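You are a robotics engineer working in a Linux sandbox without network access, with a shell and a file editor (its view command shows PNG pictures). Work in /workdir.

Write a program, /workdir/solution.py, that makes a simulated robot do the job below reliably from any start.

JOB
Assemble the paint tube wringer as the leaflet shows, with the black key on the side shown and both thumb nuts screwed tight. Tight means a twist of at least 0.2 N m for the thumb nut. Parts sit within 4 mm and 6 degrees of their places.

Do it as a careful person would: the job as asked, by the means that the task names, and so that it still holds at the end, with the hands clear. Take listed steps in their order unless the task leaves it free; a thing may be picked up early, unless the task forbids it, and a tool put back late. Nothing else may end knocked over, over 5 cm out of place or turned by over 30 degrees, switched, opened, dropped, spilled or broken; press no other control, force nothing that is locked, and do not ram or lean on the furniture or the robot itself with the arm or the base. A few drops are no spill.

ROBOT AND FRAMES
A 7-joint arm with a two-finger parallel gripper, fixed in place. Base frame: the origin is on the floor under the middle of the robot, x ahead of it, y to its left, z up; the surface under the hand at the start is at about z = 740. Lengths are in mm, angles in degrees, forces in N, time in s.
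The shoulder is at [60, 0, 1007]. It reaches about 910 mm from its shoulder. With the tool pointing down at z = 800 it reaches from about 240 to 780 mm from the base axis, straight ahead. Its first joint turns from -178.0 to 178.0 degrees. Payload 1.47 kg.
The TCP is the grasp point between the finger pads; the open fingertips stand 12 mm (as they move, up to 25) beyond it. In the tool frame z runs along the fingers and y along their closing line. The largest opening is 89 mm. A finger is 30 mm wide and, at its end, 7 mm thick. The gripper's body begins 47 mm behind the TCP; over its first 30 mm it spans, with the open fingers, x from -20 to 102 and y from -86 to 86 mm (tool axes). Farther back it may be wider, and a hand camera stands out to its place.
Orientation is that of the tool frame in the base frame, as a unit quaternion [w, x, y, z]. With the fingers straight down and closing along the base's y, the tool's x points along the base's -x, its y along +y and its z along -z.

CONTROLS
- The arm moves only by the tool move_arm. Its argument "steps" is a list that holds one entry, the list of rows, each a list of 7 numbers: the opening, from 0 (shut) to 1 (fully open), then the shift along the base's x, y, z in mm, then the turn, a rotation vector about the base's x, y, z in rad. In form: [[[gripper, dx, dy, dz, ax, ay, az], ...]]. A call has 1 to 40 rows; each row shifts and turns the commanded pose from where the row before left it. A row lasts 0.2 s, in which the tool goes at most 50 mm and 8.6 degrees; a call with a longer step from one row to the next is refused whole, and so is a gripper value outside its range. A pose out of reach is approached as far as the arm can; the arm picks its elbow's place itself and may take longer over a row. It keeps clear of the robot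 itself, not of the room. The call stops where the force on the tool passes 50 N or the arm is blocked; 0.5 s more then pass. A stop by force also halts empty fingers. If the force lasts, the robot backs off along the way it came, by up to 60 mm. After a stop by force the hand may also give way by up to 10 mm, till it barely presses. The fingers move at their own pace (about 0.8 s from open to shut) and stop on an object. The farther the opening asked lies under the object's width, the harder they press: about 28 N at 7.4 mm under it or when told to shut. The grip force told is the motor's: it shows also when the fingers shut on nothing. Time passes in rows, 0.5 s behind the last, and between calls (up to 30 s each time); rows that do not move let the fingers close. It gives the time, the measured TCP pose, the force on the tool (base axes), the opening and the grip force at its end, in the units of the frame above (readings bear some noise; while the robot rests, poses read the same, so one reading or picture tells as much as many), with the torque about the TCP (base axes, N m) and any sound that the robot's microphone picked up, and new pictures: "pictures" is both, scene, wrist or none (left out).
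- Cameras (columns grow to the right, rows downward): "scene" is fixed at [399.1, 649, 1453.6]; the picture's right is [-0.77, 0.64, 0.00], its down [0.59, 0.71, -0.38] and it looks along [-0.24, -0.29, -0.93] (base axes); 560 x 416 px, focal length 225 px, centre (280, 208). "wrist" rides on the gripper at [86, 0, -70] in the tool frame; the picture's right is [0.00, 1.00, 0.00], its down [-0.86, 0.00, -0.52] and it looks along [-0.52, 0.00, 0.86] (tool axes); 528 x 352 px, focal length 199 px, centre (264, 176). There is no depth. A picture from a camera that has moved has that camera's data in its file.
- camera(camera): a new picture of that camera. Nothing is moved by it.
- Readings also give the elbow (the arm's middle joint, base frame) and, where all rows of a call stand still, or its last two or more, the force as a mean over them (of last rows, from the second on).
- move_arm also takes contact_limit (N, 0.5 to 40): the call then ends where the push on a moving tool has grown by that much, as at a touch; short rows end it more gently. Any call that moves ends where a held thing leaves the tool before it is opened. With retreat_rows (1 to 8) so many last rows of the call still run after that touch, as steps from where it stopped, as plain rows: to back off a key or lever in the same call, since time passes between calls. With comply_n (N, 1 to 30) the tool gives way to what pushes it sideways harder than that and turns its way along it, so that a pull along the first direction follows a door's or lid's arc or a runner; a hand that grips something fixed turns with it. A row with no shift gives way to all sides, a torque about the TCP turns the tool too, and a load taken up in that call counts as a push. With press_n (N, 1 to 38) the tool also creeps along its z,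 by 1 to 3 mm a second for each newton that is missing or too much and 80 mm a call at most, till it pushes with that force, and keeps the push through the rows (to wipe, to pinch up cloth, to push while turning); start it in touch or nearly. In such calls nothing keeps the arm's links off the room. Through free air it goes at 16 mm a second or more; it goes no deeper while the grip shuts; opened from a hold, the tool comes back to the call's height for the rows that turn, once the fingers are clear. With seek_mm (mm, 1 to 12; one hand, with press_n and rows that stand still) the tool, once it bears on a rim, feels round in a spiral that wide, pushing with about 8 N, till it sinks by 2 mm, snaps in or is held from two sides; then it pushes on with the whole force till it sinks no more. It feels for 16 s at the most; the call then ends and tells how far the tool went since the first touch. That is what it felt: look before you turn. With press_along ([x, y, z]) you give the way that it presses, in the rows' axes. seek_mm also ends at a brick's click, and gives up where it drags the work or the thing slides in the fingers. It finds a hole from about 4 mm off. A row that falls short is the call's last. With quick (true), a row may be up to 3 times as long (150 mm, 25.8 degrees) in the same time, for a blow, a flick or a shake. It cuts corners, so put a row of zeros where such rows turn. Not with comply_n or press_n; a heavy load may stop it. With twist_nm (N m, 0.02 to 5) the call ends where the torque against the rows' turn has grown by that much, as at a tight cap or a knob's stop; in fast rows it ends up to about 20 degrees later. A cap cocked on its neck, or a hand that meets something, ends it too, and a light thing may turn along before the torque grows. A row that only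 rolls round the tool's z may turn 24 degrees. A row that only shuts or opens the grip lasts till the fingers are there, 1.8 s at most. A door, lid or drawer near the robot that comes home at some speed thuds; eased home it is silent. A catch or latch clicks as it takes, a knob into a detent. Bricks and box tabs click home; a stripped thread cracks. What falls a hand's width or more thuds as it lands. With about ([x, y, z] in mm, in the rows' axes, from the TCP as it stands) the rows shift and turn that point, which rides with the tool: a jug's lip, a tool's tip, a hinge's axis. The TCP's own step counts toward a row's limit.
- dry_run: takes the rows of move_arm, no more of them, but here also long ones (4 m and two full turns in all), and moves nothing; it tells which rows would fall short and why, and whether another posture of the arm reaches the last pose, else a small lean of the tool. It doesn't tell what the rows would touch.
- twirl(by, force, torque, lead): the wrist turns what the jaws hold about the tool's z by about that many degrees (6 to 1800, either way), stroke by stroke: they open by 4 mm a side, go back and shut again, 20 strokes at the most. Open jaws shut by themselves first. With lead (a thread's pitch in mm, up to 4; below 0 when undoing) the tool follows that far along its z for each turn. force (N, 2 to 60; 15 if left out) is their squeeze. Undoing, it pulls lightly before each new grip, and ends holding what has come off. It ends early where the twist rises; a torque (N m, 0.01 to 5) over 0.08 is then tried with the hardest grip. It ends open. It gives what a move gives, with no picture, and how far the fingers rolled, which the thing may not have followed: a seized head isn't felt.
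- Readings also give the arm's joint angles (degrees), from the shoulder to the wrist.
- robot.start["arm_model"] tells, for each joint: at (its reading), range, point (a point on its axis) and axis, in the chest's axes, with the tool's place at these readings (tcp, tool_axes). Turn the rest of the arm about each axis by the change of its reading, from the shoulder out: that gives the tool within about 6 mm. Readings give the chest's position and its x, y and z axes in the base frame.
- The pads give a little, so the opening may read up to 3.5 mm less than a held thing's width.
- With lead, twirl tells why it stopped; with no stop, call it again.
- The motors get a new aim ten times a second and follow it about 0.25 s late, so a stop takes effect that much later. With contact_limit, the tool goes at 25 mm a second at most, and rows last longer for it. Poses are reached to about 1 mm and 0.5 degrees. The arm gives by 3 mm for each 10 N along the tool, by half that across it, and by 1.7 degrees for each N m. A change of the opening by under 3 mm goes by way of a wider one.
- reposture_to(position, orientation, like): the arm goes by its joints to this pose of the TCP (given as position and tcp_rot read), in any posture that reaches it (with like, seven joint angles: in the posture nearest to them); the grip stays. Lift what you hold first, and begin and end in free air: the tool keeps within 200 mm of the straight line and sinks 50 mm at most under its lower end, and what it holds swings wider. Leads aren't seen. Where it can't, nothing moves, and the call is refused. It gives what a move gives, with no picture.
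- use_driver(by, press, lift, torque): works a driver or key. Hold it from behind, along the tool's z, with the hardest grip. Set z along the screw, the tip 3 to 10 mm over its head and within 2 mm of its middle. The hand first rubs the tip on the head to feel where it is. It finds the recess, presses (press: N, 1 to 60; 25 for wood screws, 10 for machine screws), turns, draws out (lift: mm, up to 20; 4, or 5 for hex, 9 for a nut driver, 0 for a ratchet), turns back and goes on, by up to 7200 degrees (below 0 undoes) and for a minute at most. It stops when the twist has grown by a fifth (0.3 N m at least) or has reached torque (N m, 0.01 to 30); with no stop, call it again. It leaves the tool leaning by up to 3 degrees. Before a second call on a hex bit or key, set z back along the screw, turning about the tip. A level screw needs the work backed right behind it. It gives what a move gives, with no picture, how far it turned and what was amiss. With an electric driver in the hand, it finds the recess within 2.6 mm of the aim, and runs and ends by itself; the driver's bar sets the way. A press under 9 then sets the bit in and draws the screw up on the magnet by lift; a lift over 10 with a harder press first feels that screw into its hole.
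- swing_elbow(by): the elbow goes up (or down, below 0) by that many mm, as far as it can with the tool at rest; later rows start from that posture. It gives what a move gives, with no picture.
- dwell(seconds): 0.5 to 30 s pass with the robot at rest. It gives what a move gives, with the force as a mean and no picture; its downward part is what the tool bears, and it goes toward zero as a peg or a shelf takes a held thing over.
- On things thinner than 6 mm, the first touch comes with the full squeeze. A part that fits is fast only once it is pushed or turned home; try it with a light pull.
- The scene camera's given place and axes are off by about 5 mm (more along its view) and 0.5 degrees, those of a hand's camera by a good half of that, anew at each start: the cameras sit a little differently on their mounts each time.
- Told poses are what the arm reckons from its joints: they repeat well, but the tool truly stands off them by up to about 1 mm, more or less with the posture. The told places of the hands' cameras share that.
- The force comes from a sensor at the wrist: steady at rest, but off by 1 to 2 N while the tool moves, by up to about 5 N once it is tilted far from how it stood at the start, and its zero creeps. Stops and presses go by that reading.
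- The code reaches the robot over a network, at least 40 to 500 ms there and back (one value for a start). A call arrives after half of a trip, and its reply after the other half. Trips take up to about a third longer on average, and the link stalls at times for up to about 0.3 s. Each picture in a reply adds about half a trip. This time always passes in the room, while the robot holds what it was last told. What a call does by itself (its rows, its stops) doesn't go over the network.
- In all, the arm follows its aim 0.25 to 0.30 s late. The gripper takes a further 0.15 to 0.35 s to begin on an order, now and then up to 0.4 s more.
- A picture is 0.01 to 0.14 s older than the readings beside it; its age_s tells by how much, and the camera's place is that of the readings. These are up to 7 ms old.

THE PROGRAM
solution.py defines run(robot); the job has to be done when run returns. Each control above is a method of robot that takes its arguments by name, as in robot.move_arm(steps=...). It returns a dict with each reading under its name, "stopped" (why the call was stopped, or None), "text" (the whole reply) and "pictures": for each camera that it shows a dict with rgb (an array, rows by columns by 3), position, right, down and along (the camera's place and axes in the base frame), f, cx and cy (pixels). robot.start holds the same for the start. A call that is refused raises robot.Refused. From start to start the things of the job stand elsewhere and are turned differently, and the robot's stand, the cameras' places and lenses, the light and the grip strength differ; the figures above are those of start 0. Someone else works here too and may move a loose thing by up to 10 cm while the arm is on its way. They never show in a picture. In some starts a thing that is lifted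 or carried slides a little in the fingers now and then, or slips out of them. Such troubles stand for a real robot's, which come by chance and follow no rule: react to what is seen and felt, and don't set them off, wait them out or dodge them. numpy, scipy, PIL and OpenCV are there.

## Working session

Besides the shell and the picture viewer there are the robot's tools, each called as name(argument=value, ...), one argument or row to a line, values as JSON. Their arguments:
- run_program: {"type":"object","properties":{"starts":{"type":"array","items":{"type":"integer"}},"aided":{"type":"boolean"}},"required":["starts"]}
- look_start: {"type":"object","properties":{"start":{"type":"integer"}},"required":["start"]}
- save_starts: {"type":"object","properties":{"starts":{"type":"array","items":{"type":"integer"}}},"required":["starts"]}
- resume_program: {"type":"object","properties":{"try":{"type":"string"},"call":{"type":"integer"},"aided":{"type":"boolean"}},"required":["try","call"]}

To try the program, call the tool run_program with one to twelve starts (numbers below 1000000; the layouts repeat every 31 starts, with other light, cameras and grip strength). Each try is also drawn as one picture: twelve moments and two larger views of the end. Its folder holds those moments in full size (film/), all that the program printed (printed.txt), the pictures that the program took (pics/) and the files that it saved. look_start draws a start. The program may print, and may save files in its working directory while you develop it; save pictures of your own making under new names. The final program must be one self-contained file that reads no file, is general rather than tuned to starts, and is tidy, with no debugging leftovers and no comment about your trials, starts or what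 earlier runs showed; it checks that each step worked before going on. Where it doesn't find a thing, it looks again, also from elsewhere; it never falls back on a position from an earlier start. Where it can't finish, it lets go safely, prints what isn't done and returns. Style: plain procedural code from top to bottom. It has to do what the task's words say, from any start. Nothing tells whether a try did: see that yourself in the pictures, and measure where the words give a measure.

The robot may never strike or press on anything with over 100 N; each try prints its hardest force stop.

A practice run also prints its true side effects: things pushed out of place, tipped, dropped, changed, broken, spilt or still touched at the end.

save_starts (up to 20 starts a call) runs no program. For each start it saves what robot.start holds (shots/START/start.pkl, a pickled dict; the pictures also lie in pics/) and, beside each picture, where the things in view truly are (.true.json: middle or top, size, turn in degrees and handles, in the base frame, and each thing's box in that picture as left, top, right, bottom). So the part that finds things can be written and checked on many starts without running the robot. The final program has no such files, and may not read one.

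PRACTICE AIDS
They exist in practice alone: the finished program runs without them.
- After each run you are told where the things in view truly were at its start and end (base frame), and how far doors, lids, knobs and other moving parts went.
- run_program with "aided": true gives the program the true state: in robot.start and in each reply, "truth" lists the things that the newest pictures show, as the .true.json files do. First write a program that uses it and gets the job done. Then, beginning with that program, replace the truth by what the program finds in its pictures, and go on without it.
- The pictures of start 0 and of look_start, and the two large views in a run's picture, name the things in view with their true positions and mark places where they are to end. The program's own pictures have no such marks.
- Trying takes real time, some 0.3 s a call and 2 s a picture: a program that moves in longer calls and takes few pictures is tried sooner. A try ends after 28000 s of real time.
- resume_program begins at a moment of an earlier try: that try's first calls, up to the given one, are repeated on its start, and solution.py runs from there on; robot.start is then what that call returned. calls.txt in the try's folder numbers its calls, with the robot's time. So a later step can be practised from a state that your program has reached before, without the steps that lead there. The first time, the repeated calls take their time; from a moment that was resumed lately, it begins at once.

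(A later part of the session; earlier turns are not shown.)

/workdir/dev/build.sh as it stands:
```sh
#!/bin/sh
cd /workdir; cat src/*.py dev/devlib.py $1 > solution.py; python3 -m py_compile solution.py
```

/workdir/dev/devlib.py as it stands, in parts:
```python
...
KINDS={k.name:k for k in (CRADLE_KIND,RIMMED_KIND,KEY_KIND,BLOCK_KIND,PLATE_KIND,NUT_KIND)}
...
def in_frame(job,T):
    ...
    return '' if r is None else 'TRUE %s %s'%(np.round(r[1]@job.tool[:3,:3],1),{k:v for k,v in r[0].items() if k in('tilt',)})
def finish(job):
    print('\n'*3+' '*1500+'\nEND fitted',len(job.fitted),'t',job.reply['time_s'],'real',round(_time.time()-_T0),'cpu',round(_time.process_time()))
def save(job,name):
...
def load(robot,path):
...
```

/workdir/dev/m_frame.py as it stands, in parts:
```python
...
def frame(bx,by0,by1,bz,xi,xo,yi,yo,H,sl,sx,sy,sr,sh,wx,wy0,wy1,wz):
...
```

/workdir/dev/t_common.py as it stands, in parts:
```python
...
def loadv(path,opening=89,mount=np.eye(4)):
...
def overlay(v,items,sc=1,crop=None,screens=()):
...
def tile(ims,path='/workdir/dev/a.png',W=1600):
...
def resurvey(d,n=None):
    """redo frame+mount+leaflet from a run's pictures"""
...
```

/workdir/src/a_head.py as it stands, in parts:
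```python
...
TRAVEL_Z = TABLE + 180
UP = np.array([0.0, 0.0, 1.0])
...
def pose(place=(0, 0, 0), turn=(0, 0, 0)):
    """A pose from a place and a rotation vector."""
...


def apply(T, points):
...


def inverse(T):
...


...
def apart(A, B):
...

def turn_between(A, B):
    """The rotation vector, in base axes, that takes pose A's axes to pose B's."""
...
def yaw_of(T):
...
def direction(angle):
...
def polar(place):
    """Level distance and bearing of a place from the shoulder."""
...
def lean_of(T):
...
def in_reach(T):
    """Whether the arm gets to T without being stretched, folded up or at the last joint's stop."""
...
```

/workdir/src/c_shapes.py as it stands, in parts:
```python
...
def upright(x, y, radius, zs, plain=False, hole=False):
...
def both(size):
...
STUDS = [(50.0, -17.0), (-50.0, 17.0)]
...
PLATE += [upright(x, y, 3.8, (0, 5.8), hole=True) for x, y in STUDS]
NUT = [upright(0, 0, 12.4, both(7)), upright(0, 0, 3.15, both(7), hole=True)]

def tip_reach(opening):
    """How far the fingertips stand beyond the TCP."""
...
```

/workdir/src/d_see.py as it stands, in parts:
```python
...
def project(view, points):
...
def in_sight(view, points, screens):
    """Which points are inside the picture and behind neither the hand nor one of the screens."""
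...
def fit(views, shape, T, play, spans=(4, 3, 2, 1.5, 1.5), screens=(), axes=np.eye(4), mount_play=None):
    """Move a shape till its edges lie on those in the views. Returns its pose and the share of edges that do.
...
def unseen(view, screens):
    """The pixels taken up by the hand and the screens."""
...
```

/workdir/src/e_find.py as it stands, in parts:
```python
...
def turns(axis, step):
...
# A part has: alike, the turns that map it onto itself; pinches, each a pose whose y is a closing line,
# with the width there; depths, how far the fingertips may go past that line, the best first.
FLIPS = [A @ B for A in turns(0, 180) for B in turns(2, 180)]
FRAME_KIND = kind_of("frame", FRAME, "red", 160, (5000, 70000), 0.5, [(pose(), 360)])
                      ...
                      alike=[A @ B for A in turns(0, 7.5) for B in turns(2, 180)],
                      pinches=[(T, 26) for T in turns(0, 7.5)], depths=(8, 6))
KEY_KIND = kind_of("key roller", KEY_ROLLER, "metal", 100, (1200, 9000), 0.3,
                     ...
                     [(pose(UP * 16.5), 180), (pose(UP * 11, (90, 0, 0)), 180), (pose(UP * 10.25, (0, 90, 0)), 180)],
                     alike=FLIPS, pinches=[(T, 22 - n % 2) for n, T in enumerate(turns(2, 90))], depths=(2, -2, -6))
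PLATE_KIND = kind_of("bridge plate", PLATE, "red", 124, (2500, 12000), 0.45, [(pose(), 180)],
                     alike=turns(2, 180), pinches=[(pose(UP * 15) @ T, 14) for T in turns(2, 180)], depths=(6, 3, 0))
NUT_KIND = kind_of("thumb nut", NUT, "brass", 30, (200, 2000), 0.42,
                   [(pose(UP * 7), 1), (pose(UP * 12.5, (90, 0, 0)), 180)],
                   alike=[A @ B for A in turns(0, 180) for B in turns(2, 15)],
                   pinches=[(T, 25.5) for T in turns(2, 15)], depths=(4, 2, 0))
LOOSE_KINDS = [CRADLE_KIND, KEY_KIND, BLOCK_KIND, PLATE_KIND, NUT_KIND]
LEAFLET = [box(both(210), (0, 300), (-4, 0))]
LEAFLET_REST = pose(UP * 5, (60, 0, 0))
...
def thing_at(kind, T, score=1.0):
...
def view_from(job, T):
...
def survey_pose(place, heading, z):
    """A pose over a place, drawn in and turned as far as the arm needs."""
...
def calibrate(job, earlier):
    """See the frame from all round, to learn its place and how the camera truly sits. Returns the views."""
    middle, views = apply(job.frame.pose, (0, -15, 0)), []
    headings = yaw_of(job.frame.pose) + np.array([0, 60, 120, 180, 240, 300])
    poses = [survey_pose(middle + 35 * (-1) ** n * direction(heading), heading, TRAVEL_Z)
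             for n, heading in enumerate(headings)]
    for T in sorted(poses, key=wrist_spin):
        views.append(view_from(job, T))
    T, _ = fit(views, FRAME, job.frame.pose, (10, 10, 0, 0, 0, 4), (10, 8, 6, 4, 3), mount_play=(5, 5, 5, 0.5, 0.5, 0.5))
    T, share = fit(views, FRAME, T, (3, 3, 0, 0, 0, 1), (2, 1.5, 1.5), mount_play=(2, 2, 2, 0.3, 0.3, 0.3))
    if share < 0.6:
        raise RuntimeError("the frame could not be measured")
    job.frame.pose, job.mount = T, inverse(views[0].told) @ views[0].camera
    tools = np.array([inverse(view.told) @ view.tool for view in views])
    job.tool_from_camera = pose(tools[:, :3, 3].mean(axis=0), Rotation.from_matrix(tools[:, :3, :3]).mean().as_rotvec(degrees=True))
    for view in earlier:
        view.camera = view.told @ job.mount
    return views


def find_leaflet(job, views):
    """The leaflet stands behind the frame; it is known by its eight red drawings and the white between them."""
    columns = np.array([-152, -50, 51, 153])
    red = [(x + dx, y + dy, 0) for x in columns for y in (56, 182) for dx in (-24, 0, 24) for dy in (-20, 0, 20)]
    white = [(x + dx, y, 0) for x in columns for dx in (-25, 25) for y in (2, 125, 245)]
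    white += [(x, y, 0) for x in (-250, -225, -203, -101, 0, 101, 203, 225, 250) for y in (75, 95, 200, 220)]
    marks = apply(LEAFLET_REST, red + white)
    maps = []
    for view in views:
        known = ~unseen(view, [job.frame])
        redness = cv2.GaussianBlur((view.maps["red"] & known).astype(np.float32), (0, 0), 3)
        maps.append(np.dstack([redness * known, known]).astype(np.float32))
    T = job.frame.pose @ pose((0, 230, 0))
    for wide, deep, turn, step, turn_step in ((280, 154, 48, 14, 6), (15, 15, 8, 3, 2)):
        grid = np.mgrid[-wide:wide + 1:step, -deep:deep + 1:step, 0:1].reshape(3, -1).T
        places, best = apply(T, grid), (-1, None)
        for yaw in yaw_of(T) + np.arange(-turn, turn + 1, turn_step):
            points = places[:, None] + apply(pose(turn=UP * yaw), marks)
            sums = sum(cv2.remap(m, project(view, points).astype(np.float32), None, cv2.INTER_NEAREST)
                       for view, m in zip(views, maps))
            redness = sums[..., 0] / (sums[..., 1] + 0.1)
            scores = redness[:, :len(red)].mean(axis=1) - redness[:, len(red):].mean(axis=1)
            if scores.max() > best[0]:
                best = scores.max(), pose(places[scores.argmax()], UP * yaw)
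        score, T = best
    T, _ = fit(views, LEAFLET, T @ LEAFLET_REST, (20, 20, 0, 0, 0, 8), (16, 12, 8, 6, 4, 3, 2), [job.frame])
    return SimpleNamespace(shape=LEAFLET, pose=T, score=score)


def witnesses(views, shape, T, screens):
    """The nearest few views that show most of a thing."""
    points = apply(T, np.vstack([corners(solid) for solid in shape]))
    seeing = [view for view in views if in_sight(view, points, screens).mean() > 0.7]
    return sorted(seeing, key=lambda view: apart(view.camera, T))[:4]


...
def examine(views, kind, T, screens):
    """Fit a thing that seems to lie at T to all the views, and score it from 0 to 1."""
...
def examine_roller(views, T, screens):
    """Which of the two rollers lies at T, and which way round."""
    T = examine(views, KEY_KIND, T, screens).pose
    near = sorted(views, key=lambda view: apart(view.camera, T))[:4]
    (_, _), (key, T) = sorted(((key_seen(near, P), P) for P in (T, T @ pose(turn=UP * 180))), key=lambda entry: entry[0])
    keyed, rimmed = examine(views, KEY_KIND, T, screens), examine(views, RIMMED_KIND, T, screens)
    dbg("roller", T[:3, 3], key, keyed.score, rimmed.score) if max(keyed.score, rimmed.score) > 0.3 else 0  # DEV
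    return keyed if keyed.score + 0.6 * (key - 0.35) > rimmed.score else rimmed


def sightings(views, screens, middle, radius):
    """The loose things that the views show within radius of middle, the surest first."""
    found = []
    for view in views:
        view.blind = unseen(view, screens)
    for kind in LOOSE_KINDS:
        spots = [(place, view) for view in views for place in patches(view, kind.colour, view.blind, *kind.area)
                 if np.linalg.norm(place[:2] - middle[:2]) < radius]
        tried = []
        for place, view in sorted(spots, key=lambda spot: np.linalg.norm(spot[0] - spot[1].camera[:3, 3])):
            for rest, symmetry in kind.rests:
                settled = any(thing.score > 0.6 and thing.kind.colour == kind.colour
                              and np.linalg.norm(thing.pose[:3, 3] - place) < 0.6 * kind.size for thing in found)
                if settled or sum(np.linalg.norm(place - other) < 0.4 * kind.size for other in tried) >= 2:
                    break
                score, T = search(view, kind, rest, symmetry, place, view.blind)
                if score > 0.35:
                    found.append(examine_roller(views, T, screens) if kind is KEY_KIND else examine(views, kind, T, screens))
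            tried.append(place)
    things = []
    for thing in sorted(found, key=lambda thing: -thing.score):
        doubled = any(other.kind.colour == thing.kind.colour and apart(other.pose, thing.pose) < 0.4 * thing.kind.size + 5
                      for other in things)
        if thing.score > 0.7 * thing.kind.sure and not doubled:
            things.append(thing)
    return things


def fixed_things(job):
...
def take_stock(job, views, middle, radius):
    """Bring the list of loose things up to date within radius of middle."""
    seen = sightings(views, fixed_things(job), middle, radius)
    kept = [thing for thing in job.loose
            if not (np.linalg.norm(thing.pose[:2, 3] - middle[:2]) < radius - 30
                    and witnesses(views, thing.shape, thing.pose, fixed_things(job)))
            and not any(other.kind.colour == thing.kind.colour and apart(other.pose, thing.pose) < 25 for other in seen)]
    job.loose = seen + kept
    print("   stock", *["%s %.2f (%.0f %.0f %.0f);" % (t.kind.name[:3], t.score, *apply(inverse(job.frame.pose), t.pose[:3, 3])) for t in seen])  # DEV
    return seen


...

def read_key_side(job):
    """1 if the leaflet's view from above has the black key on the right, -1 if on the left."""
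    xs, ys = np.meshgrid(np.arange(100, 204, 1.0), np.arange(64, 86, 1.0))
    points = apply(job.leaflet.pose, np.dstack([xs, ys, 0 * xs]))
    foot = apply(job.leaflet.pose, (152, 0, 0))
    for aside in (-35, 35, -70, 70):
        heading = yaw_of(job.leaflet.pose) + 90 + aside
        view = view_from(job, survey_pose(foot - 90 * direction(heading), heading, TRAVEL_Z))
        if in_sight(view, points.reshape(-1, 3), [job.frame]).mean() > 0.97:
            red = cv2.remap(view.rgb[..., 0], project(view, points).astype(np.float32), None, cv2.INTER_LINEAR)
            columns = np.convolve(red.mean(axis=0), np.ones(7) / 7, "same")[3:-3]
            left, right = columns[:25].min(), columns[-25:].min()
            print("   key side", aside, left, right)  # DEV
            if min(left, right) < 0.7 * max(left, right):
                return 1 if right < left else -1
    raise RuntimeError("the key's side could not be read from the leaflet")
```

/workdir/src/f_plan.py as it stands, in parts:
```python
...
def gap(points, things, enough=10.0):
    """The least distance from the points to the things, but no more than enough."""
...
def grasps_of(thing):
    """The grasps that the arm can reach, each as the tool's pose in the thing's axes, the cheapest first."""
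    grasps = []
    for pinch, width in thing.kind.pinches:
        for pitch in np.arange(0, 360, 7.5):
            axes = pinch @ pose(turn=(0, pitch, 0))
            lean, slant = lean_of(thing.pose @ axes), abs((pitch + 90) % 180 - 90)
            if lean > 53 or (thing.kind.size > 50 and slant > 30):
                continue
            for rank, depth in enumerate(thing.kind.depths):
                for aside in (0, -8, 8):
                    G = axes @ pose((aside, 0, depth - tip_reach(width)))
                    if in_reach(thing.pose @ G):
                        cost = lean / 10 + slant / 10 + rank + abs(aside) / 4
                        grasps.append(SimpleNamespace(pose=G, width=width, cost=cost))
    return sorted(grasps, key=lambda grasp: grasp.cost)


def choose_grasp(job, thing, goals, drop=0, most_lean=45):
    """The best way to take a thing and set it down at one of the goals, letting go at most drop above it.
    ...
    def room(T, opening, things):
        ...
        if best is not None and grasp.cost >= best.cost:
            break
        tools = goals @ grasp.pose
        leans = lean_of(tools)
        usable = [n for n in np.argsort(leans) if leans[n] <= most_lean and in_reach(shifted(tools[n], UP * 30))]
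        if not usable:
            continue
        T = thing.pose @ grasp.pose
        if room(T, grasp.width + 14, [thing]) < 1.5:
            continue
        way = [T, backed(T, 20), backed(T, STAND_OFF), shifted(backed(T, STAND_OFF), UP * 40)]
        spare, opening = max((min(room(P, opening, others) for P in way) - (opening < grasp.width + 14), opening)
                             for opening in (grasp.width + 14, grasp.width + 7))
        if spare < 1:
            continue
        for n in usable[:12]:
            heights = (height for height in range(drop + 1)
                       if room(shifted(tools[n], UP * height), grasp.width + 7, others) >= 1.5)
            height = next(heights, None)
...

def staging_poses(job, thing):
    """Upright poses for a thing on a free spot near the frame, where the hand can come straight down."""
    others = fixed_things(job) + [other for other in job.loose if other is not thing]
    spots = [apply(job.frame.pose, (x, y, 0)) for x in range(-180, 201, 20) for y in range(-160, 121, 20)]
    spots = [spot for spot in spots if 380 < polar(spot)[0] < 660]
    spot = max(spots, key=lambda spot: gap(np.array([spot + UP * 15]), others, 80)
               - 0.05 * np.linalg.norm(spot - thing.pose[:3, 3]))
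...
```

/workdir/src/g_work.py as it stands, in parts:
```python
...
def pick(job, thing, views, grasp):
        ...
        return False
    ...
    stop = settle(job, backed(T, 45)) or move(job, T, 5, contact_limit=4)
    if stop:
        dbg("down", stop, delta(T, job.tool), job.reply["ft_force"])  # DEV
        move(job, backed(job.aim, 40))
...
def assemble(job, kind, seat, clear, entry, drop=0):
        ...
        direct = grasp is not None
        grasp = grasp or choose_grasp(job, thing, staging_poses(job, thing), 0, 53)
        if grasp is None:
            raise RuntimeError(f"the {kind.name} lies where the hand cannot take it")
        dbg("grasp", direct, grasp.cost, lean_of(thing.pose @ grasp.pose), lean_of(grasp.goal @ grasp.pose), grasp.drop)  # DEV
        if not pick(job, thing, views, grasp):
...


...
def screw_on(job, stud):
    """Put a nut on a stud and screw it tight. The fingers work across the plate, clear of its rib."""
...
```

View /workdir/dev/a.png

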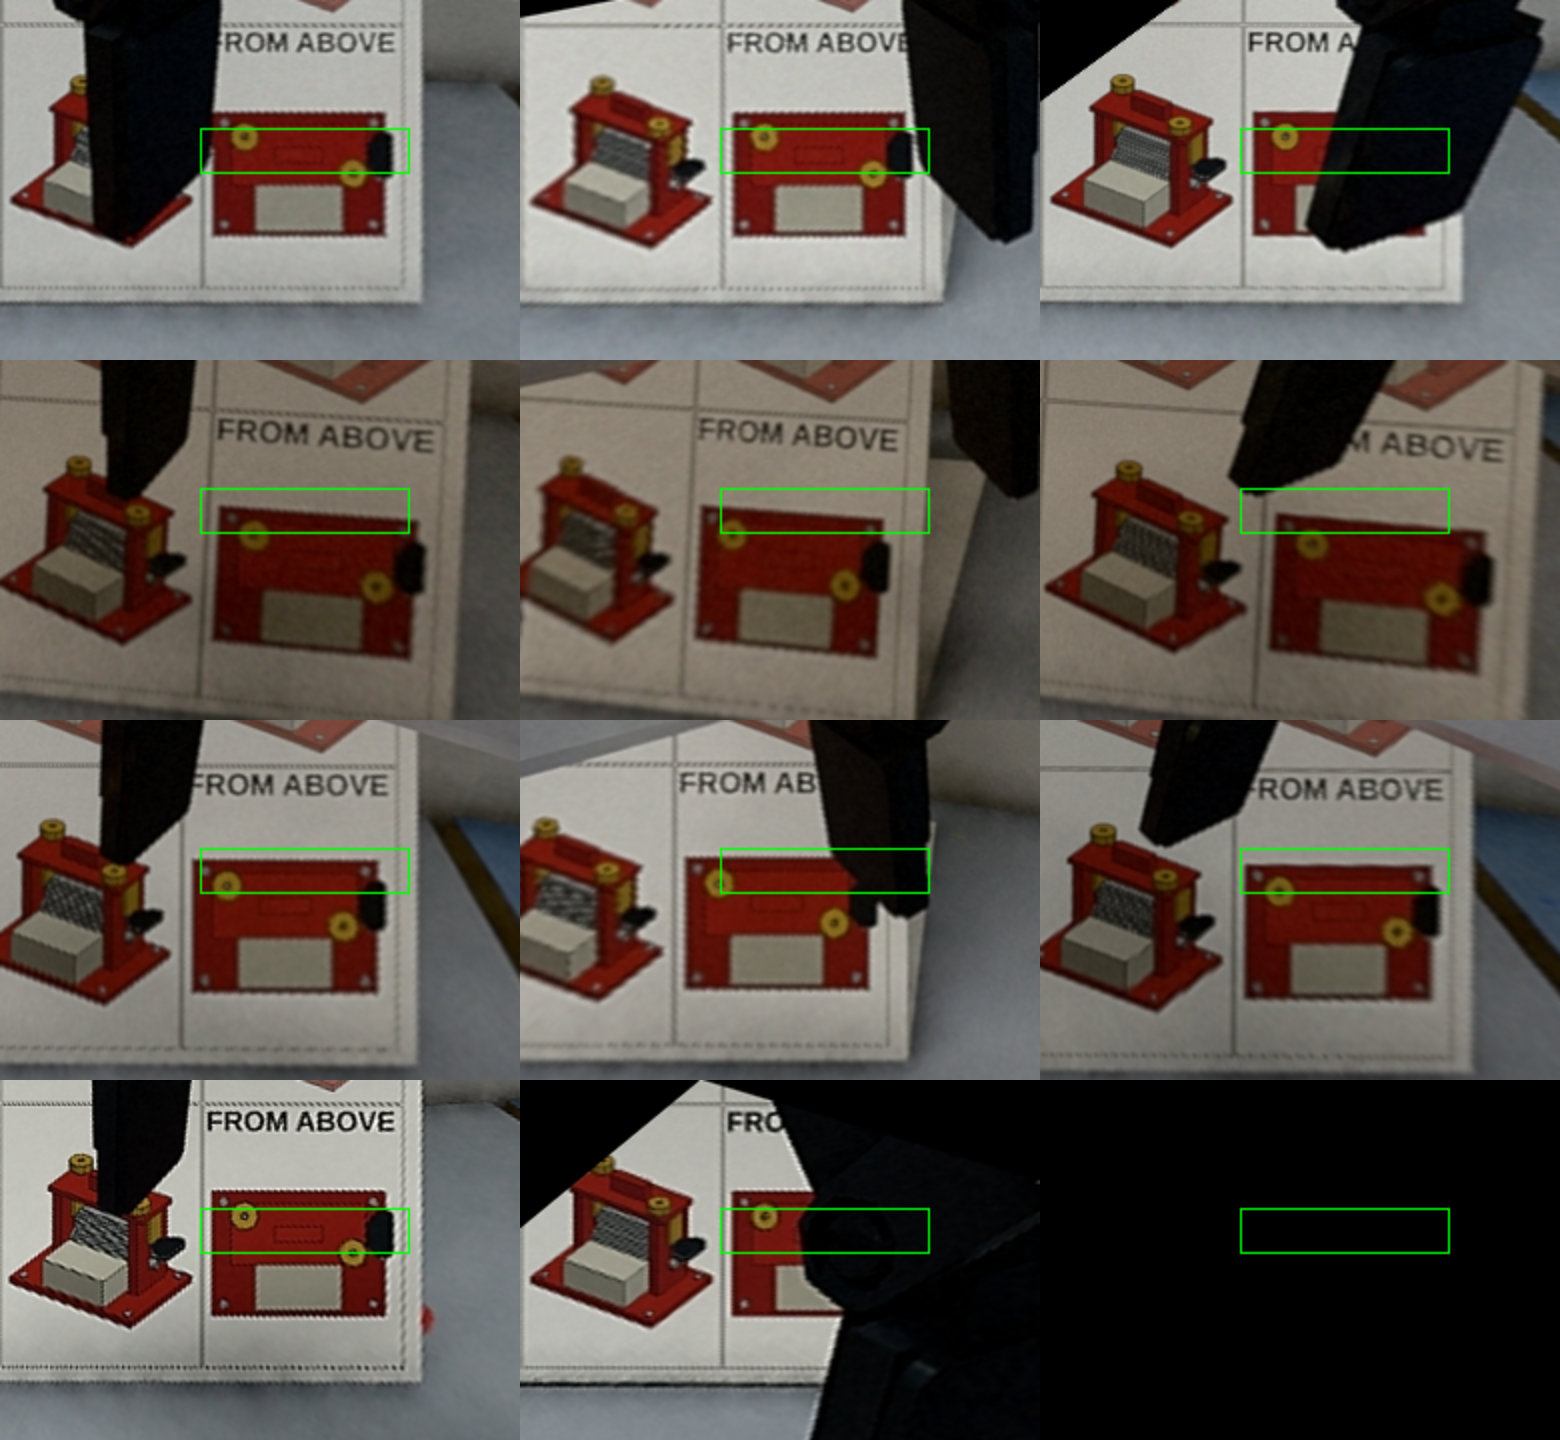

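```bash
cd /workdir && cat > dev/t13.py <<'EOF'
exec(open('/workdir/dev/t_common.py').read())
import os
D={}
for d in sorted(glob.glob('/workdir/runs/018_start*')+glob.glob('/workdir/runs/009_start*')):
    try: job,V,R=resurvey(d)
    except Exception as e: print(d,e); continue
    s=int(d.split('start')[1])
    D[d]=(s,job.frame.pose,job.mount,[v.path for v in V],[v.path for v in R[:3]])
pickle.dump(D,open('/workdir/dev/surveys.pkl','wb'))
EOF
python3 dev/t13.py; cat > dev/t14.py <<'EOF'
exec(open('/workdir/dev/t_common.py').read())
D=pickle.load(open('/workdir/dev/surveys.pkl','rb'))
xs,ys=np.meshgrid(np.arange(-230,230,1.0),np.arange(310,-20,-1.0)); acc=0;cnt=0;red=0
for d,(s,F,M,P,R) in D.items():
    V=[loadv(p,89,M) for p in P]; job=SimpleNamespace(frame=thing_at(FRAME_KIND,F))
    L=find_leaflet(job,V)
    t=[t for f in glob.glob(f'/workdir/shots/{s}/pics/*.true.json') for t in json.load(open(f))['things'] if t['name']=='leaflet']
    print(s,apply(L.pose,(0,150,0))[:2]+21*direction(yaw_of(L.pose)+90)[:2],round(yaw_of(L.pose),1),[(u['centre'],u['yaw']) for u in t[:1]])
    if d.endswith(('018_start3','018_start5')): continue
    Q=apply(L.pose,np.dstack([xs,ys,0*xs]))
    for v in V:
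        ok=in_sight(v,Q.reshape(-1,3),[job.frame]).reshape(xs.shape)*1.0/np.linalg.norm(Q-v.camera[:3,3],axis=2)**4
        m=project(v,Q).astype(np.float32)
        acc=acc+cv2.remap(v.rgb,m,None,cv2.INTER_LINEAR)*ok[...,None]; red=red+cv2.remap(v.maps['red'].astype(np.float32),m,None,cv2.INTER_LINEAR)*ok; cnt=cnt+ok
im=(acc/(cnt[...,None]+1e-20)).astype(np.uint8); r=red/(cnt+1e-20); np.save('/workdir/dev/leafred.npy',r)
tile([cv2.resize(im,None,fx=1.7,fy=1.7),cv2.resize(np.dstack([(r*255).astype(np.uint8)]*3),None,fx=1.7,fy=1.7)])
EOF
python3 dev/t14.py
```

```text
0 [668.17 517.69] -48.3 [([667.0, 516.0, 873.0], -48.0)]
1 [532.25 782.59] -42.5 []
14 [591.23 766.04] -45.9 []
15 [481.15 762.54] -43.5 []
19 [857.86 328.91] -89.7 []
22 [544.61 738.12] -50.0 []
25 [384.34 765.15] -55.0 []
28 [972.18 233.09] -93.7 []
29 [839.82 237.55] -88.1 []
30 [629.77 594.34] -56.4 []
6 [911.55 200.42] -91.4 []
8 [580.78 759.67] -44.3 []
1 [531.19 783.54] -42.3 []
2 [477.2  730.13] -51.6 []
3 [516.63 684.85] -42.0 []
4 [489.14 663.83] -62.7 []
5 [556.56 632.15] -30.4 []
6 [911.63 200.22] -91.5 []
```

View /workdir/dev/a.png

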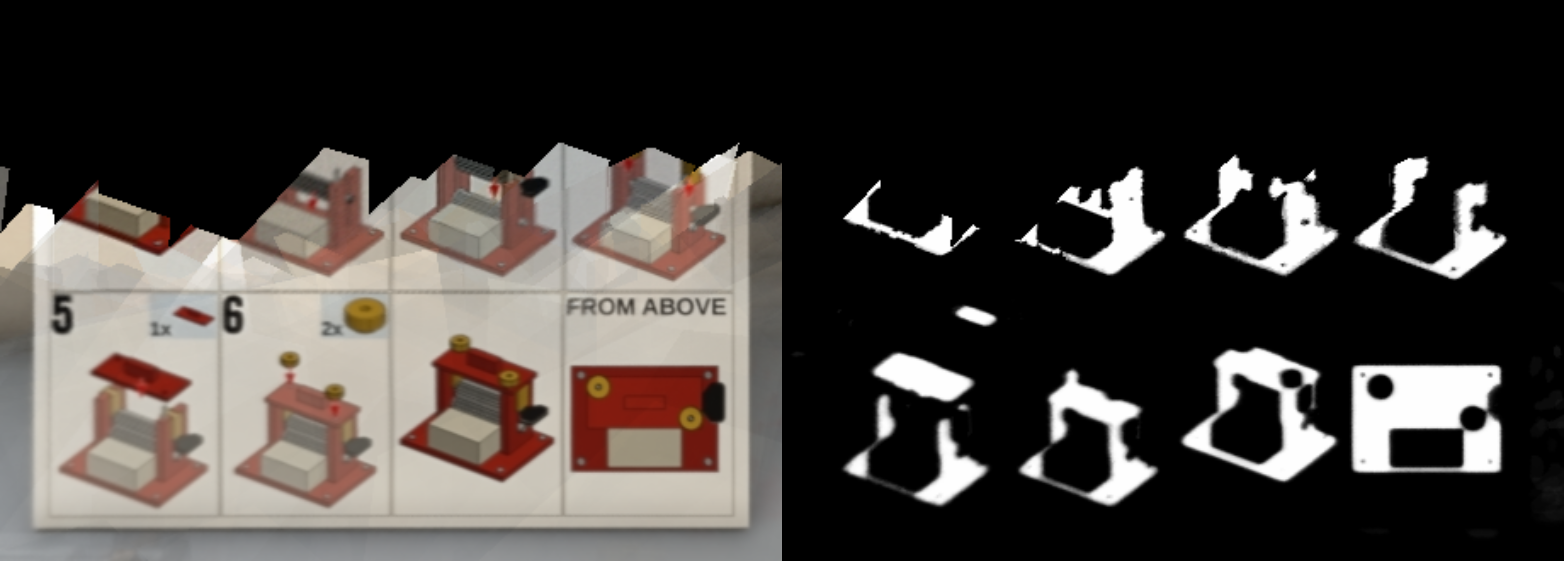

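```bash
cd /workdir && python3 - <<'EOF'
p='/workdir/src/e_find.py'; s=open(p).read()
a=s.index('def find_leaflet'); b=s.index('def witnesses')
s=s[:a]+'''def find_leaflet(job, views):
    """The leaflet stands behind the frame; it is known by its red drawings and the white between them."""
    columns = (-152, -50, 51, 153)
    drawings = [(x + dx, y + dy, 0) for x in columns for y in (56, 182) for dx in (-24, 0, 24) for dy in (-20, 0, 20)]
    details = [(x + dx, y + dy, 0) for x, y in ((-152, 35), (-50, 35), (51, 51), (-50, 172), (51, 172), (153, 172))
               for dx, dy in ((-34, 0), (14, -16), (35, 0), (19, 14))]
    details += [(x, y, 0) for x in (112, 187) for y in (40, 52, 89)] + [(-148, 88, 0), (-46, 75, 0), (51, 97, 0)]
    white = [(x + dx, y, 0) for x in columns for dx in (-25, 25) for y in (2, 118, 245)]
    white += [(x, y, 0) for x in (-250, -225, -203, -101, 0, 98, 203, 225, 250) for y in (75, 95, 200, 220)]
    maps = []
    for view in views:
        known = ~unseen(view, [job.frame])
        redness = cv2.GaussianBlur((view.maps["red"] & known).astype(np.float32), (0, 0), 3)
        maps.append(np.dstack([redness * known, known]).astype(np.float32))
    T = job.frame.pose @ pose((0, 230, 0))
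    for red, wide, deep, turn, step, turn_step in ((drawings, 280, 154, 48, 14, 6), (details, 33, 33, 12, 3, 2)):
        marks = apply(LEAFLET_REST, red + white)
        grid = np.mgrid[-wide:wide + 1:step, -deep:deep + 1:step, 0:1].reshape(3, -1).T
        places, best = apply(T, grid), (-1, None)
        for yaw in yaw_of(T) + np.arange(-turn, turn + 1, turn_step):
            points = places[:, None] + apply(pose(turn=UP * yaw), marks)
            sums = sum(cv2.remap(m, project(view, points).astype(np.float32), None, cv2.INTER_NEAREST)
                       for view, m in zip(views, maps))
            redness = sums[..., 0] / (sums[..., 1] + 0.1)
            scores = redness[:, :len(red)].mean(axis=1) - redness[:, len(red):].mean(axis=1)
            if scores.max() > best[0]:
                best = scores.max(), pose(places[scores.argmax()], UP * yaw)
        score, T = best
    return SimpleNamespace(shape=LEAFLET, pose=T @ LEAFLET_REST, score=score)


'''+s[b:]
open(p,'w').write(s)
EOF
cat > dev/t14.py <<'EOF'
exec(open('/workdir/dev/t_common.py').read())
D=pickle.load(open('/workdir/dev/surveys.pkl','rb'))
for d,(s,F,M,P,R) in D.items():
    V=[loadv(p,89,M) for p in P]; job=SimpleNamespace(frame=thing_at(FRAME_KIND,F))
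    L=find_leaflet(job,V)
    print(s,apply(L.pose,(0,150,0))[:2]+21*direction(yaw_of(L.pose)+90)[:2],round(yaw_of(L.pose),1),round(float(L.score),2),apply(inverse(F),L.pose[:3,3]))
EOF
time python3 dev/t14.py
```

```text
0 [668.86 517.95] -49.0 0.61 [ 25. 194.   5.]
1 [531.85 784.05] -43.1 0.5 [  0. 187.   5.]
14 [588.9  769.15] -44.8 0.53 [-50. 216.   5.]
15 [479.87 764.2 ] -43.2 0.54 [-123.  185.    5.]
19 [854.19 329.62] -92.0 0.49 [ -8. 210.   5.]
22 [543.78 738.95] -51.0 0.57 [-22.35 212.39   5.  ]
25 [384.28 766.09] -54.9 0.62 [-110.75  171.93    5.  ]
28 [970.69 234.4 ] -96.0 0.44 [-70.31 227.02   5.  ]
29 [840.31 240.66] -88.0 0.57 [-112.  197.    5.]
30 [628.46 595.63] -57.1 0.6 [ 77.95 173.95   5.  ]
6 [907.47 202.3 ] -92.1 0.53 [-81. 163.   5.]
8 [579.51 761.44] -45.0 0.56 [-53. 204.   5.]
1 [529.71 783.48] -42.8 0.5 [  0.31 185.02   5.  ]
2 [473.38 730.14] -51.0 0.56 [-115.92  207.36    5.  ]
3 [508.66 673.55] -45.1 0.51 [-40.99 191.37   5.  ]
4 [487.62 663.68] -63.0 0.6 [-128.93  174.62    5.  ]
5 [530.67 623.37] -31.0 0.51 [ 83.56 175.64   5.  ]
6 [910.52 202.08] -92.1 0.53 [-81. 166.   5.]
real	0m16.854s
user	0m17.326s
sys	0m0.903s
```

```bash
cd /workdir && python3 - <<'EOF'
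p='/workdir/src/e_find.py'; s=open(p).read()
s=s.replace('''    return SimpleNamespace(shape=LEAFLET, pose=T @ LEAFLET_REST, score=score)
''','''    T, _ = fit(views, LEAFLET, T @ LEAFLET_REST, (6, 6, 0, 0, 0, 3), (6, 4, 3, 2), [job.frame])
    return SimpleNamespace(shape=LEAFLET, pose=T, score=score)
''')
a=s.index('def read_key_side')
s=s[:a]+'''def key_side_in(view, leaflet):
    """1 if the leaflet's view from above has the black key on the right, -1 if on the left, 0 if unclear."""
    xs, ys = np.meshgrid(np.arange(90.0, 215), np.arange(110.0, 15, -1))
    pixels = project(view, apply(leaflet.pose, np.dstack([xs, ys, 0 * xs]))).astype(np.float32)
    red = cv2.remap(view.maps["red"].astype(np.float32), pixels, None, cv2.INTER_LINEAR)
    light = cv2.remap(view.rgb[..., 0], pixels, None, cv2.INTER_LINEAR)
    drawing = np.pad(np.ones((61, 85), np.float32), 4)
    _, match, _, (left, top) = cv2.minMaxLoc(cv2.matchTemplate(red, drawing, cv2.TM_CCOEFF_NORMED))
    ends = [light[top + 18:top + 32, left + x - 3:left + x + 4].mean() for x in (6, 86)]
    dbg("key side", match, left, top, ends)  # DEV
    return int(np.sign(ends[0] - ends[1])) if match > 0.25 and min(ends) < 0.7 * max(ends) else 0


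def read_key_side(job):
    """Read the key's side off the leaflet, from places where the fingers do not hide its last drawing."""
    panel = apply(job.leaflet.pose, [(x, y, 0) for x in range(95, 210, 8) for y in range(25, 106, 8)])
    foot, behind = apply(job.leaflet.pose, (150, 0, 0)), yaw_of(job.leaflet.pose) + 90
    choices = []
    for aside, back, shift in np.ndindex(9, 3, 5):
        heading = behind + 20 * (aside - 4)
        place = foot - (70 + 40 * back) * direction(behind) + 30 * (shift - 2) * direction(behind + 90)
        T = survey_pose(place, heading, TRAVEL_Z)
        trial = SimpleNamespace(**vars(job.view))
        trial.tool, trial.camera = T, T @ inverse(job.view.tool) @ job.view.camera
        hidden = 1 - in_sight(trial, panel, [job.frame]).mean()
        choices.append((apart(trial.camera, job.leaflet.pose @ pose((150, 65, 0))) + 2000 * hidden, T))
    for _, T in sorted(choices, key=lambda choice: choice[0])[:24:6]:
        side = key_side_in(view_from(job, T), job.leaflet)
        if side:
            return side
    raise RuntimeError("the key's side could not be read from the leaflet")
'''
open(p,'w').write(s)
p='/workdir/src/d_see.py'; s=open(p).read()
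s=s.replace('''view.tool
    return view
''','''view.tool
    job.view = view
    return view
''')
open(p,'w').write(s)
EOF
cat >> dev/t_common.py <<'EOF'
def dbg(*a): print("  ", *[np.round(x, 2) if isinstance(x, (float, np.ndarray)) else x for x in a])
def delta(A, B): return np.r_[B[:3, 3] - A[:3, 3], turn_between(A, B)]
EOF
cat >> dev/t14.py <<'EOF'
    if '018' in d:
        for p in R[:1 if s in (2,4,6) else 3]: print(key_side_in(loadv(p,89,M),L))
EOF
time python3 dev/t14.py
```

```text
0 [668.16 517.7 ] -48.3 0.61 [ 25.92 193.26   5.  ]
1 [532.24 782.6 ] -42.5 0.5 [  2.3  186.29   5.  ]
14 [591.23 766.05] -45.9 0.53 [-47.98 215.46   5.  ]
15 [481.15 762.54] -43.5 0.54 [-121.47  184.72    5.  ]
19 [857.86 328.93] -89.7 0.49 [ -3.46 213.61   5.  ]
22 [544.61 738.13] -50.0 0.57 [-19.64 212.25   5.  ]
25 [384.34 765.15] -55.0 0.62 [-110.1   171.33    5.  ]
28 [972.17 233.11] -93.7 0.44 [-65.17 228.18   5.  ]
29 [839.82 237.55] -88.1 0.57 [-109.2  196.5    5. ]
30 [629.77 594.35] -56.4 0.6 [ 80.84 173.75   5.  ]
6 [911.55 200.43] -91.4 0.53 [-78.09 167.05   5.  ]
8 [580.78 759.69] -44.3 0.56 [-49.82 203.66   5.  ]
1 [531.18 783.55] -42.3 0.5 [  2.19 186.14   5.  ]
   key side 0.44 12 12 [np.float32(92.33714), np.float32(14.71021)]
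1
   key side 0.44 12 12 [np.float32(114.52042), np.float32(14.265356)]
1
   key side 0.26 11 12 [np.float32(129.50572), np.float32(3.8816566)]
1
2 [477.19 730.13] -51.6 0.56 [-114.12  210.14    5.  ]
   key side 0.37 11 6 [np.float32(117.922134), np.float32(31.447754)]
1
3 [511.34 671.82] -47.9 0.51 [-42.57 192.16   5.  ]
   key side 0.46 12 11 [np.float32(62.536232), np.float32(8.1536)]
1
   key side 0.46 11 11 [np.float32(75.47516), np.float32(8.692074)]
1
   key side 0.5 12 12 [np.float32(59.895706), np.float32(10.56529)]
1
4 [489.13 663.83] -62.7 0.6 [-127.61  175.68    5.  ]
   key side 0.47 12 11 [np.float32(104.43981), np.float32(14.756796)]
1
5 [534.15 622.44] -30.7 0.51 [ 87.21 177.57   5.  ]
   key side 0.47 12 11 [np.float32(91.865555), np.float32(12.302535)]
1
   key side 0.44 12 11 [np.float32(102.998215), np.float32(13.1346855)]
1
   key side 0.49 12 11 [np.float32(81.13389), np.float32(11.398357)]
1
6 [911.63 200.23] -91.5 0.53 [-78.15 167.09   5.  ]
   key side 0.48 12 12 [np.float32(147.7781), np.float32(35.607224)]
1
real	0m19.417s
user	0m19.684s
sys	0m0.954s
```

```bash
cd /workdir && cat > dev/t15.py <<'EOF'
exec(open('/workdir/dev/t_common.py').read())
d='/workdir/runs/018_start2'; S=pickle.load(open(d+'/s6.pkl','rb'))
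V=[loadv(f'{d}/pics/{n}_wrist.png',o,S['mount']) for n,o in ((345,89),(347,89),(349,89),(351,39.5),(355,25))]
V=V[3:]
res=[]
for r in (7,7.4,7.8,8.2):
  for zd in (-3,-2.5,-2,-1.5,-1,0):
    sh=[upright(0,0,12.4,(zd,7)),upright(0,0,r,(-7,zd)),upright(0,0,3.15,both(7),hole=True)]
    T,s=fit(V,sh,pose((442,431,747),(180,0,0)),(3,3,1,.2,.2,1))
    res.append((s,r,zd,T,sh))
res.sort(key=lambda e:-e[0])
for e in res[:6]: print(e[:3],e[3][:3,3])
tile([overlay(v,[(res[0][4],res[0][3])],8,12) for v in V])
EOF
python3 dev/t15.py
```

```text
(np.float64(0.9310344827586207), 7.8, -3) [441.31 431.92 747.46]
(np.float64(0.9263157894736842), 7.8, -2.5) [441.26 431.88 747.55]
(np.float64(0.8947368421052632), 7.4, -3) [441.43 432.02 747.58]
(np.float64(0.8927335640138409), 8.2, -3) [441.1  431.85 747.26]
(np.float64(0.8671328671328671), 8.2, -2.5) [441.07 431.85 747.4 ]
(np.float64(0.8581560283687943), 7.8, -2) [441.2  431.87 747.43]
```

View /workdir/dev/a.png

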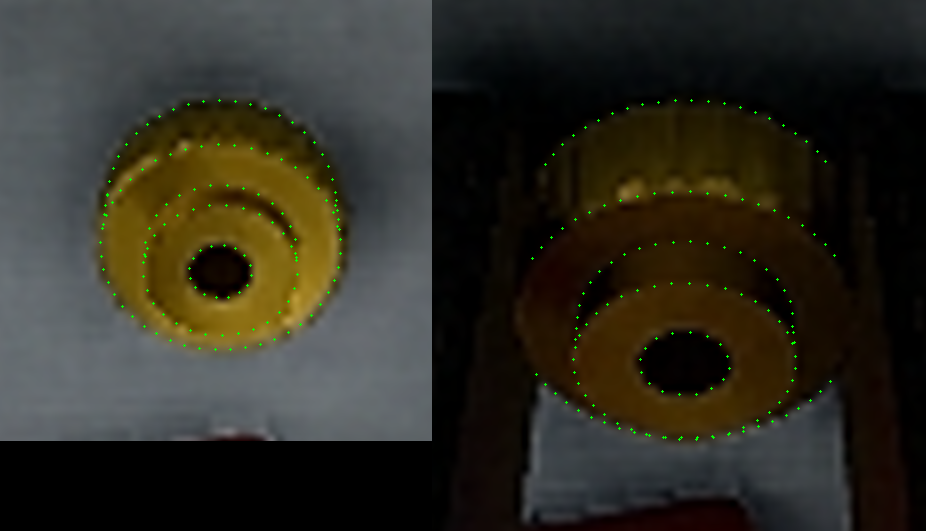

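```bash
cd /workdir
python3 - <<'EOF'
p='/workdir/src/c_shapes.py'; s=open(p).read()
s=s.replace("NUT = [upright(0, 0, 12.4, both(7)), upright(0, 0, 3.15, both(7), hole=True)]",
"NUT = [upright(0, 0, 12.4, (-2.9, 7)), upright(0, 0, 7.8, (-7, -2.9)), upright(0, 0, 3.15, both(7), hole=True)]")
open(p,'w').write(s)
p='/workdir/src/e_find.py'; s=open(p).read()
s=s.replace('''# with the width there; depths, how far the fingertips may go past that line, the best first.''',
'''# with the width there; bites, how far the fingertips go past that line and aside of it, the best first.''')
s=s.replace("depths=(8, 6))","bites=[(8, 0), (6, 0), (8, 8), (6, 8)])")
s=s.replace("depths=(2, -2, -6))","\n                     bites=[(2, 0), (-2, 0), (2, 8), (-6, 0), (-2, 8), (-6, 8)])")
s=s.replace("depths=(6, 3, 0))","\n                     bites=[(6, 0), (3, 0), (6, 8), (0, 0), (3, 8)])")
s=s.replace('''[(pose(UP * 7), 1), (pose(UP * 12.5, (90, 0, 0)), 180)],
                   alike=[A @ B for A in turns(0, 180) for B in turns(2, 15)],
                   pinches=[(T, 25.5) for T in turns(2, 15)], depths=(4, 2, 0))''',
'''[(pose(UP * 7), 1), (pose(UP * 12.5, (90, 0, 0)), 360), (pose(UP * 7, (180, 0, 0)), 1)],
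                   alike=turns(2, 15), pinches=[(pose(UP * 2) @ T, 25.5) for T in turns(2, 15)],
                   bites=[(6, 0), (4, 0), (2, 0), (4, 8), (2, 4), (2, 8), (1.5, 11.5)])''')
s=s.replace(", \n",",\n")
s=s.replace('''            for rest, symmetry in kind.rests:
                settled = any(thing.score > 0.6 and thing.kind.colour == kind.colour
                              and np.linalg.norm(thing.pose[:3, 3] - place) < 0.6 * kind.size for thing in found)
                if settled or sum(np.linalg.norm(place - other) < 0.4 * kind.size for other in tried) >= 2:
                    break
''','''            settled = any(thing.score > 0.65 and thing.kind.colour == kind.colour
                          and np.linalg.norm(thing.pose[:3, 3] - place) < 0.6 * kind.size for thing in found)
            if settled or sum(np.linalg.norm(place - other) < 0.4 * kind.size for other in tried) >= 2:
                continue
            for rest, symmetry in kind.rests:
''')
s=s.replace('''"%s %.2f (%.0f %.0f %.0f);" % (t.kind.name[:3], t.score, *apply(inverse(job.frame.pose), t.pose[:3, 3]))''','''"%s %.2f (%.0f %.0f %.0f t%.0f);" % (t.kind.name[:3], t.score, *apply(inverse(job.frame.pose), t.pose[:3, 3]), 180 - lean_of(t.pose))''')
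s=s.replace('''    dbg("roller", T[:3, 3], key, keyed.score, rimmed.score) if max(keyed.score, rimmed.score) > 0.3 else 0  # DEV
''','')
open(p,'w').write(s)
p='/workdir/src/f_plan.py'; s=open(p).read()
s=s.replace('''            if lean > 53 or (thing.kind.size > 50 and slant > 30):
                continue
            for rank, depth in enumerate(thing.kind.depths):
                for aside in (0, -8, 8):
                    G = axes @ pose((aside, 0, depth - tip_reach(width)))
                    if in_reach(thing.pose @ G):
                        cost = lean / 10 + slant / 10 + rank + abs(aside) / 4
''','''            if lean > 62 or (thing.kind.size > 50 and slant > 30):
                continue
            for rank, (depth, shift) in enumerate(thing.kind.bites):
                for aside in {-shift, shift}:
                    G = axes @ pose((aside, 0, depth - tip_reach(width)))
                    if in_reach(thing.pose @ G):
                        cost = lean / 10 + slant / 10 + rank
''')
s=s.replace('''        if room(T, grasp.width + 14, [thing]) < 1.5:
            continue
''','''        if room(T, grasp.width, []) < 0.8 or room(T, grasp.width + 14, [thing]) < 1.2:
            continue
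''')
a=s.index('def staging_poses')
s=s[:a]+'''def free_spots(job, thing):
    """A few places on the table near the frame with room for the hand, the roomiest first."""
    others = fixed_things(job) + [other for other in job.loose if other is not thing]
    spots = [apply(job.frame.pose, (x, y, 0)) for x in range(-200, 221, 20) for y in range(-160, 121, 20)]
    spots = [spot for spot in spots if 380 < polar(spot)[0] < 660]
    spots.sort(key=lambda spot: 0.05 * np.linalg.norm(spot - thing.pose[:3, 3]) - gap(np.array([spot + UP * 15]), others, 110))
    chosen = []
    for spot in spots:
        if len(chosen) < 3 and all(np.linalg.norm(spot - other) > 80 for other in chosen):
            chosen.append(spot)
    return chosen


def choose_regrasp(job, thing):
    """A way to lay a thing on a free spot, as nearly upright as the hand can manage in one go."""
    spots = [spot for spot in free_spots(job, thing) if np.linalg.norm((spot - thing.pose[:3, 3])[:2]) > 30]
    for rest, symmetry in thing.kind.rests:
        for spot in spots:
            goals = [pose(spot, UP * yaw) @ rest for yaw in range(0, symmetry, 30)]
            grasp = choose_grasp(job, thing, goals, 7, 62)
            if grasp is not None:
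                return grasp
    raise RuntimeError(f"the {thing.kind.name} lies where the hand cannot take it")


'''
open(p,'w').write(s)
p='/workdir/src/g_work.py'; s=open(p).read()
s=s.replace('''        grasp = grasp or choose_grasp(job, thing, staging_poses(job, thing), 0, 53)
        if grasp is None:
            raise RuntimeError(f"the {kind.name} lies where the hand cannot take it")
''','''        grasp = grasp or choose_regrasp(job, thing)
''')
s=s.replace('''    if stop:
        dbg("down"''','''    if stop and apart(job.tool, T) > 2.5:
        dbg("down"''')
open(p,'w').write(s)
EOF
grep -n "rests\b" src/*.py | head; cat > dev/t16.py <<'EOF'
exec(open('/workdir/dev/t_common.py').read())
exec(open('/workdir/dev/devlib.py').read())
d='/workdir/runs/018_start2'; S=pickle.load(open(d+'/s6.pkl','rb'))
job=SimpleNamespace(frame=thing_at(FRAME_KIND,S['frame']),leaflet=SimpleNamespace(shape=LEAFLET,pose=S['leaflet']),loose=[thing_at(KINDS[n],T,s) for n,T,s in S['loose'] if n!='thumb nut'],fitted=[thing_at(KINDS[n],T) for n,T in S['fitted']])
V=[loadv(f'{d}/pics/{n}_wrist.png',89,S['mount']) for n in (347,349)]
t0=time.time(); seen=take_stock(job,V,np.array([442,431,740.]),170); print(time.time()-t0)
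for rest,_ in NUT_KIND.rests[::2]: print(examine(V,NUT_KIND,pose((442,431,740))@rest,fixed_things(job)).score)
thing=seen[0]
seat=job.frame.pose@pose((-50,17,119.5))
for k in range(5):
    t0=time.time(); g=choose_grasp(job,thing,[seat]); direct=g is not None
    g=g or choose_regrasp(job,thing)
    dbg(direct,g.cost,lean_of(thing.pose@g.pose),lean_of(g.goal@g.pose),g.drop,g.pose[:3,3],in_frame(job,g.goal),180-lean_of(g.goal),time.time()-t0)
    if direct: break
    thing.pose=g.goal
EOF
python3 dev/t16.py
```

```text
src/d_see.py:187:    """The best score and pose of a kind of thing that rests near a place in the given way."""
src/e_find.py:3:def kind_of(name, shape, colour, size, area, sure, rests, **more):
src/e_find.py:5:    rests: its poses on the table, each with the turn that leaves its looks alike."""
src/e_find.py:6:    return SimpleNamespace(name=name, shape=shape, colour=colour, size=size, area=area, sure=sure, rests=rests, **more)
src/e_find.py:63:                score, T = search(view, FRAME_KIND, *FRAME_KIND.rests[0], place, blind)
src/e_find.py:188:            for rest, symmetry in kind.rests:
src/f_plan.py:113:    for rest, symmetry in thing.kind.rests:
   stock thu 0.72 (83 70 7 t180);
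0.5452053546905518
0.6082160968114347
0.7155992912523674
   False 21.85 52.5 37.5 6 [ 10.15   5.86 -21.49] [180.  100.   12.5] 90.0 13.45
   True 18.24 61.12 30.0 0 [15.39 15.39 16.69] [-50.   17.  119.5] 0.0 0.55
```

```bash
cd /workdir && python3 - <<'EOF'
p='/workdir/src/d_see.py'; s=open(p).read()
s=s.replace('''    job.view = view
''','''    job.view = view
    note(job)  # DEV
''')
open(p,'w').write(s)
p='/workdir/dev/devlib.py'; s=open(p).read()
s=s.replace('''def finish(job):
''','''LOG=[]
def note(job):
    import sys
    f=sys._getframe(2); tag=f.f_code.co_name
    if tag=='view_from':
        f=f.f_back
        while f.f_code.co_name.startswith('<'): f=f.f_back
        tag=f.f_code.co_name
    v=job.view; h=job.held
    LOG.append(dict(tag=tag,told=v.told,camera=v.camera,tool=v.tool,opening=job.reply['opening'],truth=job.reply.get('truth'),fitted=[(t.kind.name,t.pose) for t in job.fitted],t=job.reply['time_s'],
        held=None if h is None else (h.kind.name,h.pose,getattr(h,'seen',None)),joints=job.reply['joint angles']))
def finish(job):
    save(job,'end') if hasattr(job,'leaflet') else 0
    pickle.dump(LOG,open('log.pkl','wb'))
''')
open(p,'w').write(s)
EOF
grep -n "7[12][0-9]\.[0-9] s" runs/018_start2/calls.txt
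cat > dev/main2.py <<'EOF'
def run(robot):
    job=load(robot,'/workdir/runs/018_start2/s6.pkl'); job.grip=0.4
    job.loose=[t for t in job.loose if t.kind is not NUT_KIND]+[thing_at(NUT_KIND,pose((442,431,747)))]
    try: screw_on(job,STUDS[1])
    finally: finish(job)
EOF
sh dev/build.sh dev/main2.py
```

```text
293:293 710.1 s move_arm
294:294 711.5 s move_arm
295:295 712.6 s move_arm
296:296 714.8 s move_arm
297:297 715.8 s move_arm
298:298 719.0 s move_arm
299:299 720.8 s move_arm
300:300 722.4 s move_arm
301:301 725.8 s move_arm
302:302 726.9 s move_arm
```

resume_program(
  try="018_start2",
  call=300,
  aided=true,
)

```text
start 2: the program ran to its end; ended at 968 s after 85 calls; force stops 0; side effects: none; picture: runs/019_start2/film.png
truly, at the start (base frame, mm): rimmed roller middle [105.0, 436.0, 767.0], turned -41.0 degrees; key roller middle [165.0, 484.0, 767.0], turned -41.0 degrees; bearing block middle [476.0, 209.0, 756.0], turned 118.0 degrees; bearing block middle [417.0, 496.0, 756.0], turned 122.0 degrees; bridge plate middle [445.0, 309.0, 752.0], turned -146.0 degrees; thumb nut middle [346.0, 210.0, 747.0], turned -144.0 degrees; thumb nut middle [485.0, 414.0, 747.0], turned -158.0 degrees
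truly, at the end (base frame, mm): rimmed roller middle [334.0, 441.0, 775.0], turned -45.0 degrees; key roller middle [344.0, 432.0, 801.0], turned -45.0 degrees; bridge plate middle [334.0, 442.0, 852.0], turned -45.0 degrees; thumb nut middle [358.0, 393.0, 853.0], turned -156.0 degrees; thumb nut middle [311.0, 488.0, 853.0], turned -172.0 degrees; roller cradle middle [130.0, 465.0, 754.0], turned -41.0 degrees; leaflet middle [477.0, 730.0, 873.0], turned -52.0 degrees; lake canvas middle [15.0, 745.0, 751.0], turned 45.0 degrees; mountain canvas middle [73.0, 803.0, 751.0], turned -135.0 degrees; cloud canvas middle [-43.0, 687.0, 751.0], turned -45.0 degrees
e [0.43 0.52 0.48] [1.4, -0.6, 3.1]
   sits 0.91 [-0.03  0.1   0.39  0.11 -0.17  0.  ] TRUE [ 0.4 -0.6 -0.5] {'yaw': -150.0, 'tilt': 0}
   frame 0.71 [ 0.19 -0.46 -0.32 -0.01 -0.    0.08]
   stroke None 139.3 25.1 [0.4, 1.8, -2.6] [-49.82  16.19 138.12]
   stroke None 149.3 25.8 [1.0, 1.5, 0.7] [-49.46  16.07 139.62]
   stroke None 149.9 25.8 [0.7, 1.7, -2.6] [-49.61  15.93 138.42]
   stroke None 150.2 25.8 [0.2, 1.2, 0.0] [-49.82  16.29 139.22]
   stroke None 149.8 25.8 [0.5, 1.8, -2.4] [-49.82  16.14 138.32]
   stroke None 150.0 25.8 [0.1, 2.8, 2.0] [-50.46  16.5  139.42]
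   stroke None 149.8 25.5 [0.0, 3.1, 2.1] [-50.11  16.43 139.62]
   stroke stopped in row 6: the torque grew by the amount asked; the c -78.5 25.1 [1.2, 0.3, 0.6] [-49.02  17.21 139.32]
   twirl 0.3 the twist at the wrist rose to the torque asked for 29.0 -63.5
   sits 0.91 [ 0.19  0.2   0.96  0.2  -0.34  0.01] TRUE [ 0.4 -0.6  0. ] {'yaw': -172.0, 'tilt': 0}
saved end 967.7



                                                                                                                                                                                                                                                                                                                                                                                                                                                                                                                                                                                                                                                                                                                                                                                                                                                                                                                                                                                                                                                                                                                                                                                                                                                                                                                                                                                                                                                                                                                                                            
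END fitted 7 t 967.7 real 744 cpu 17
```

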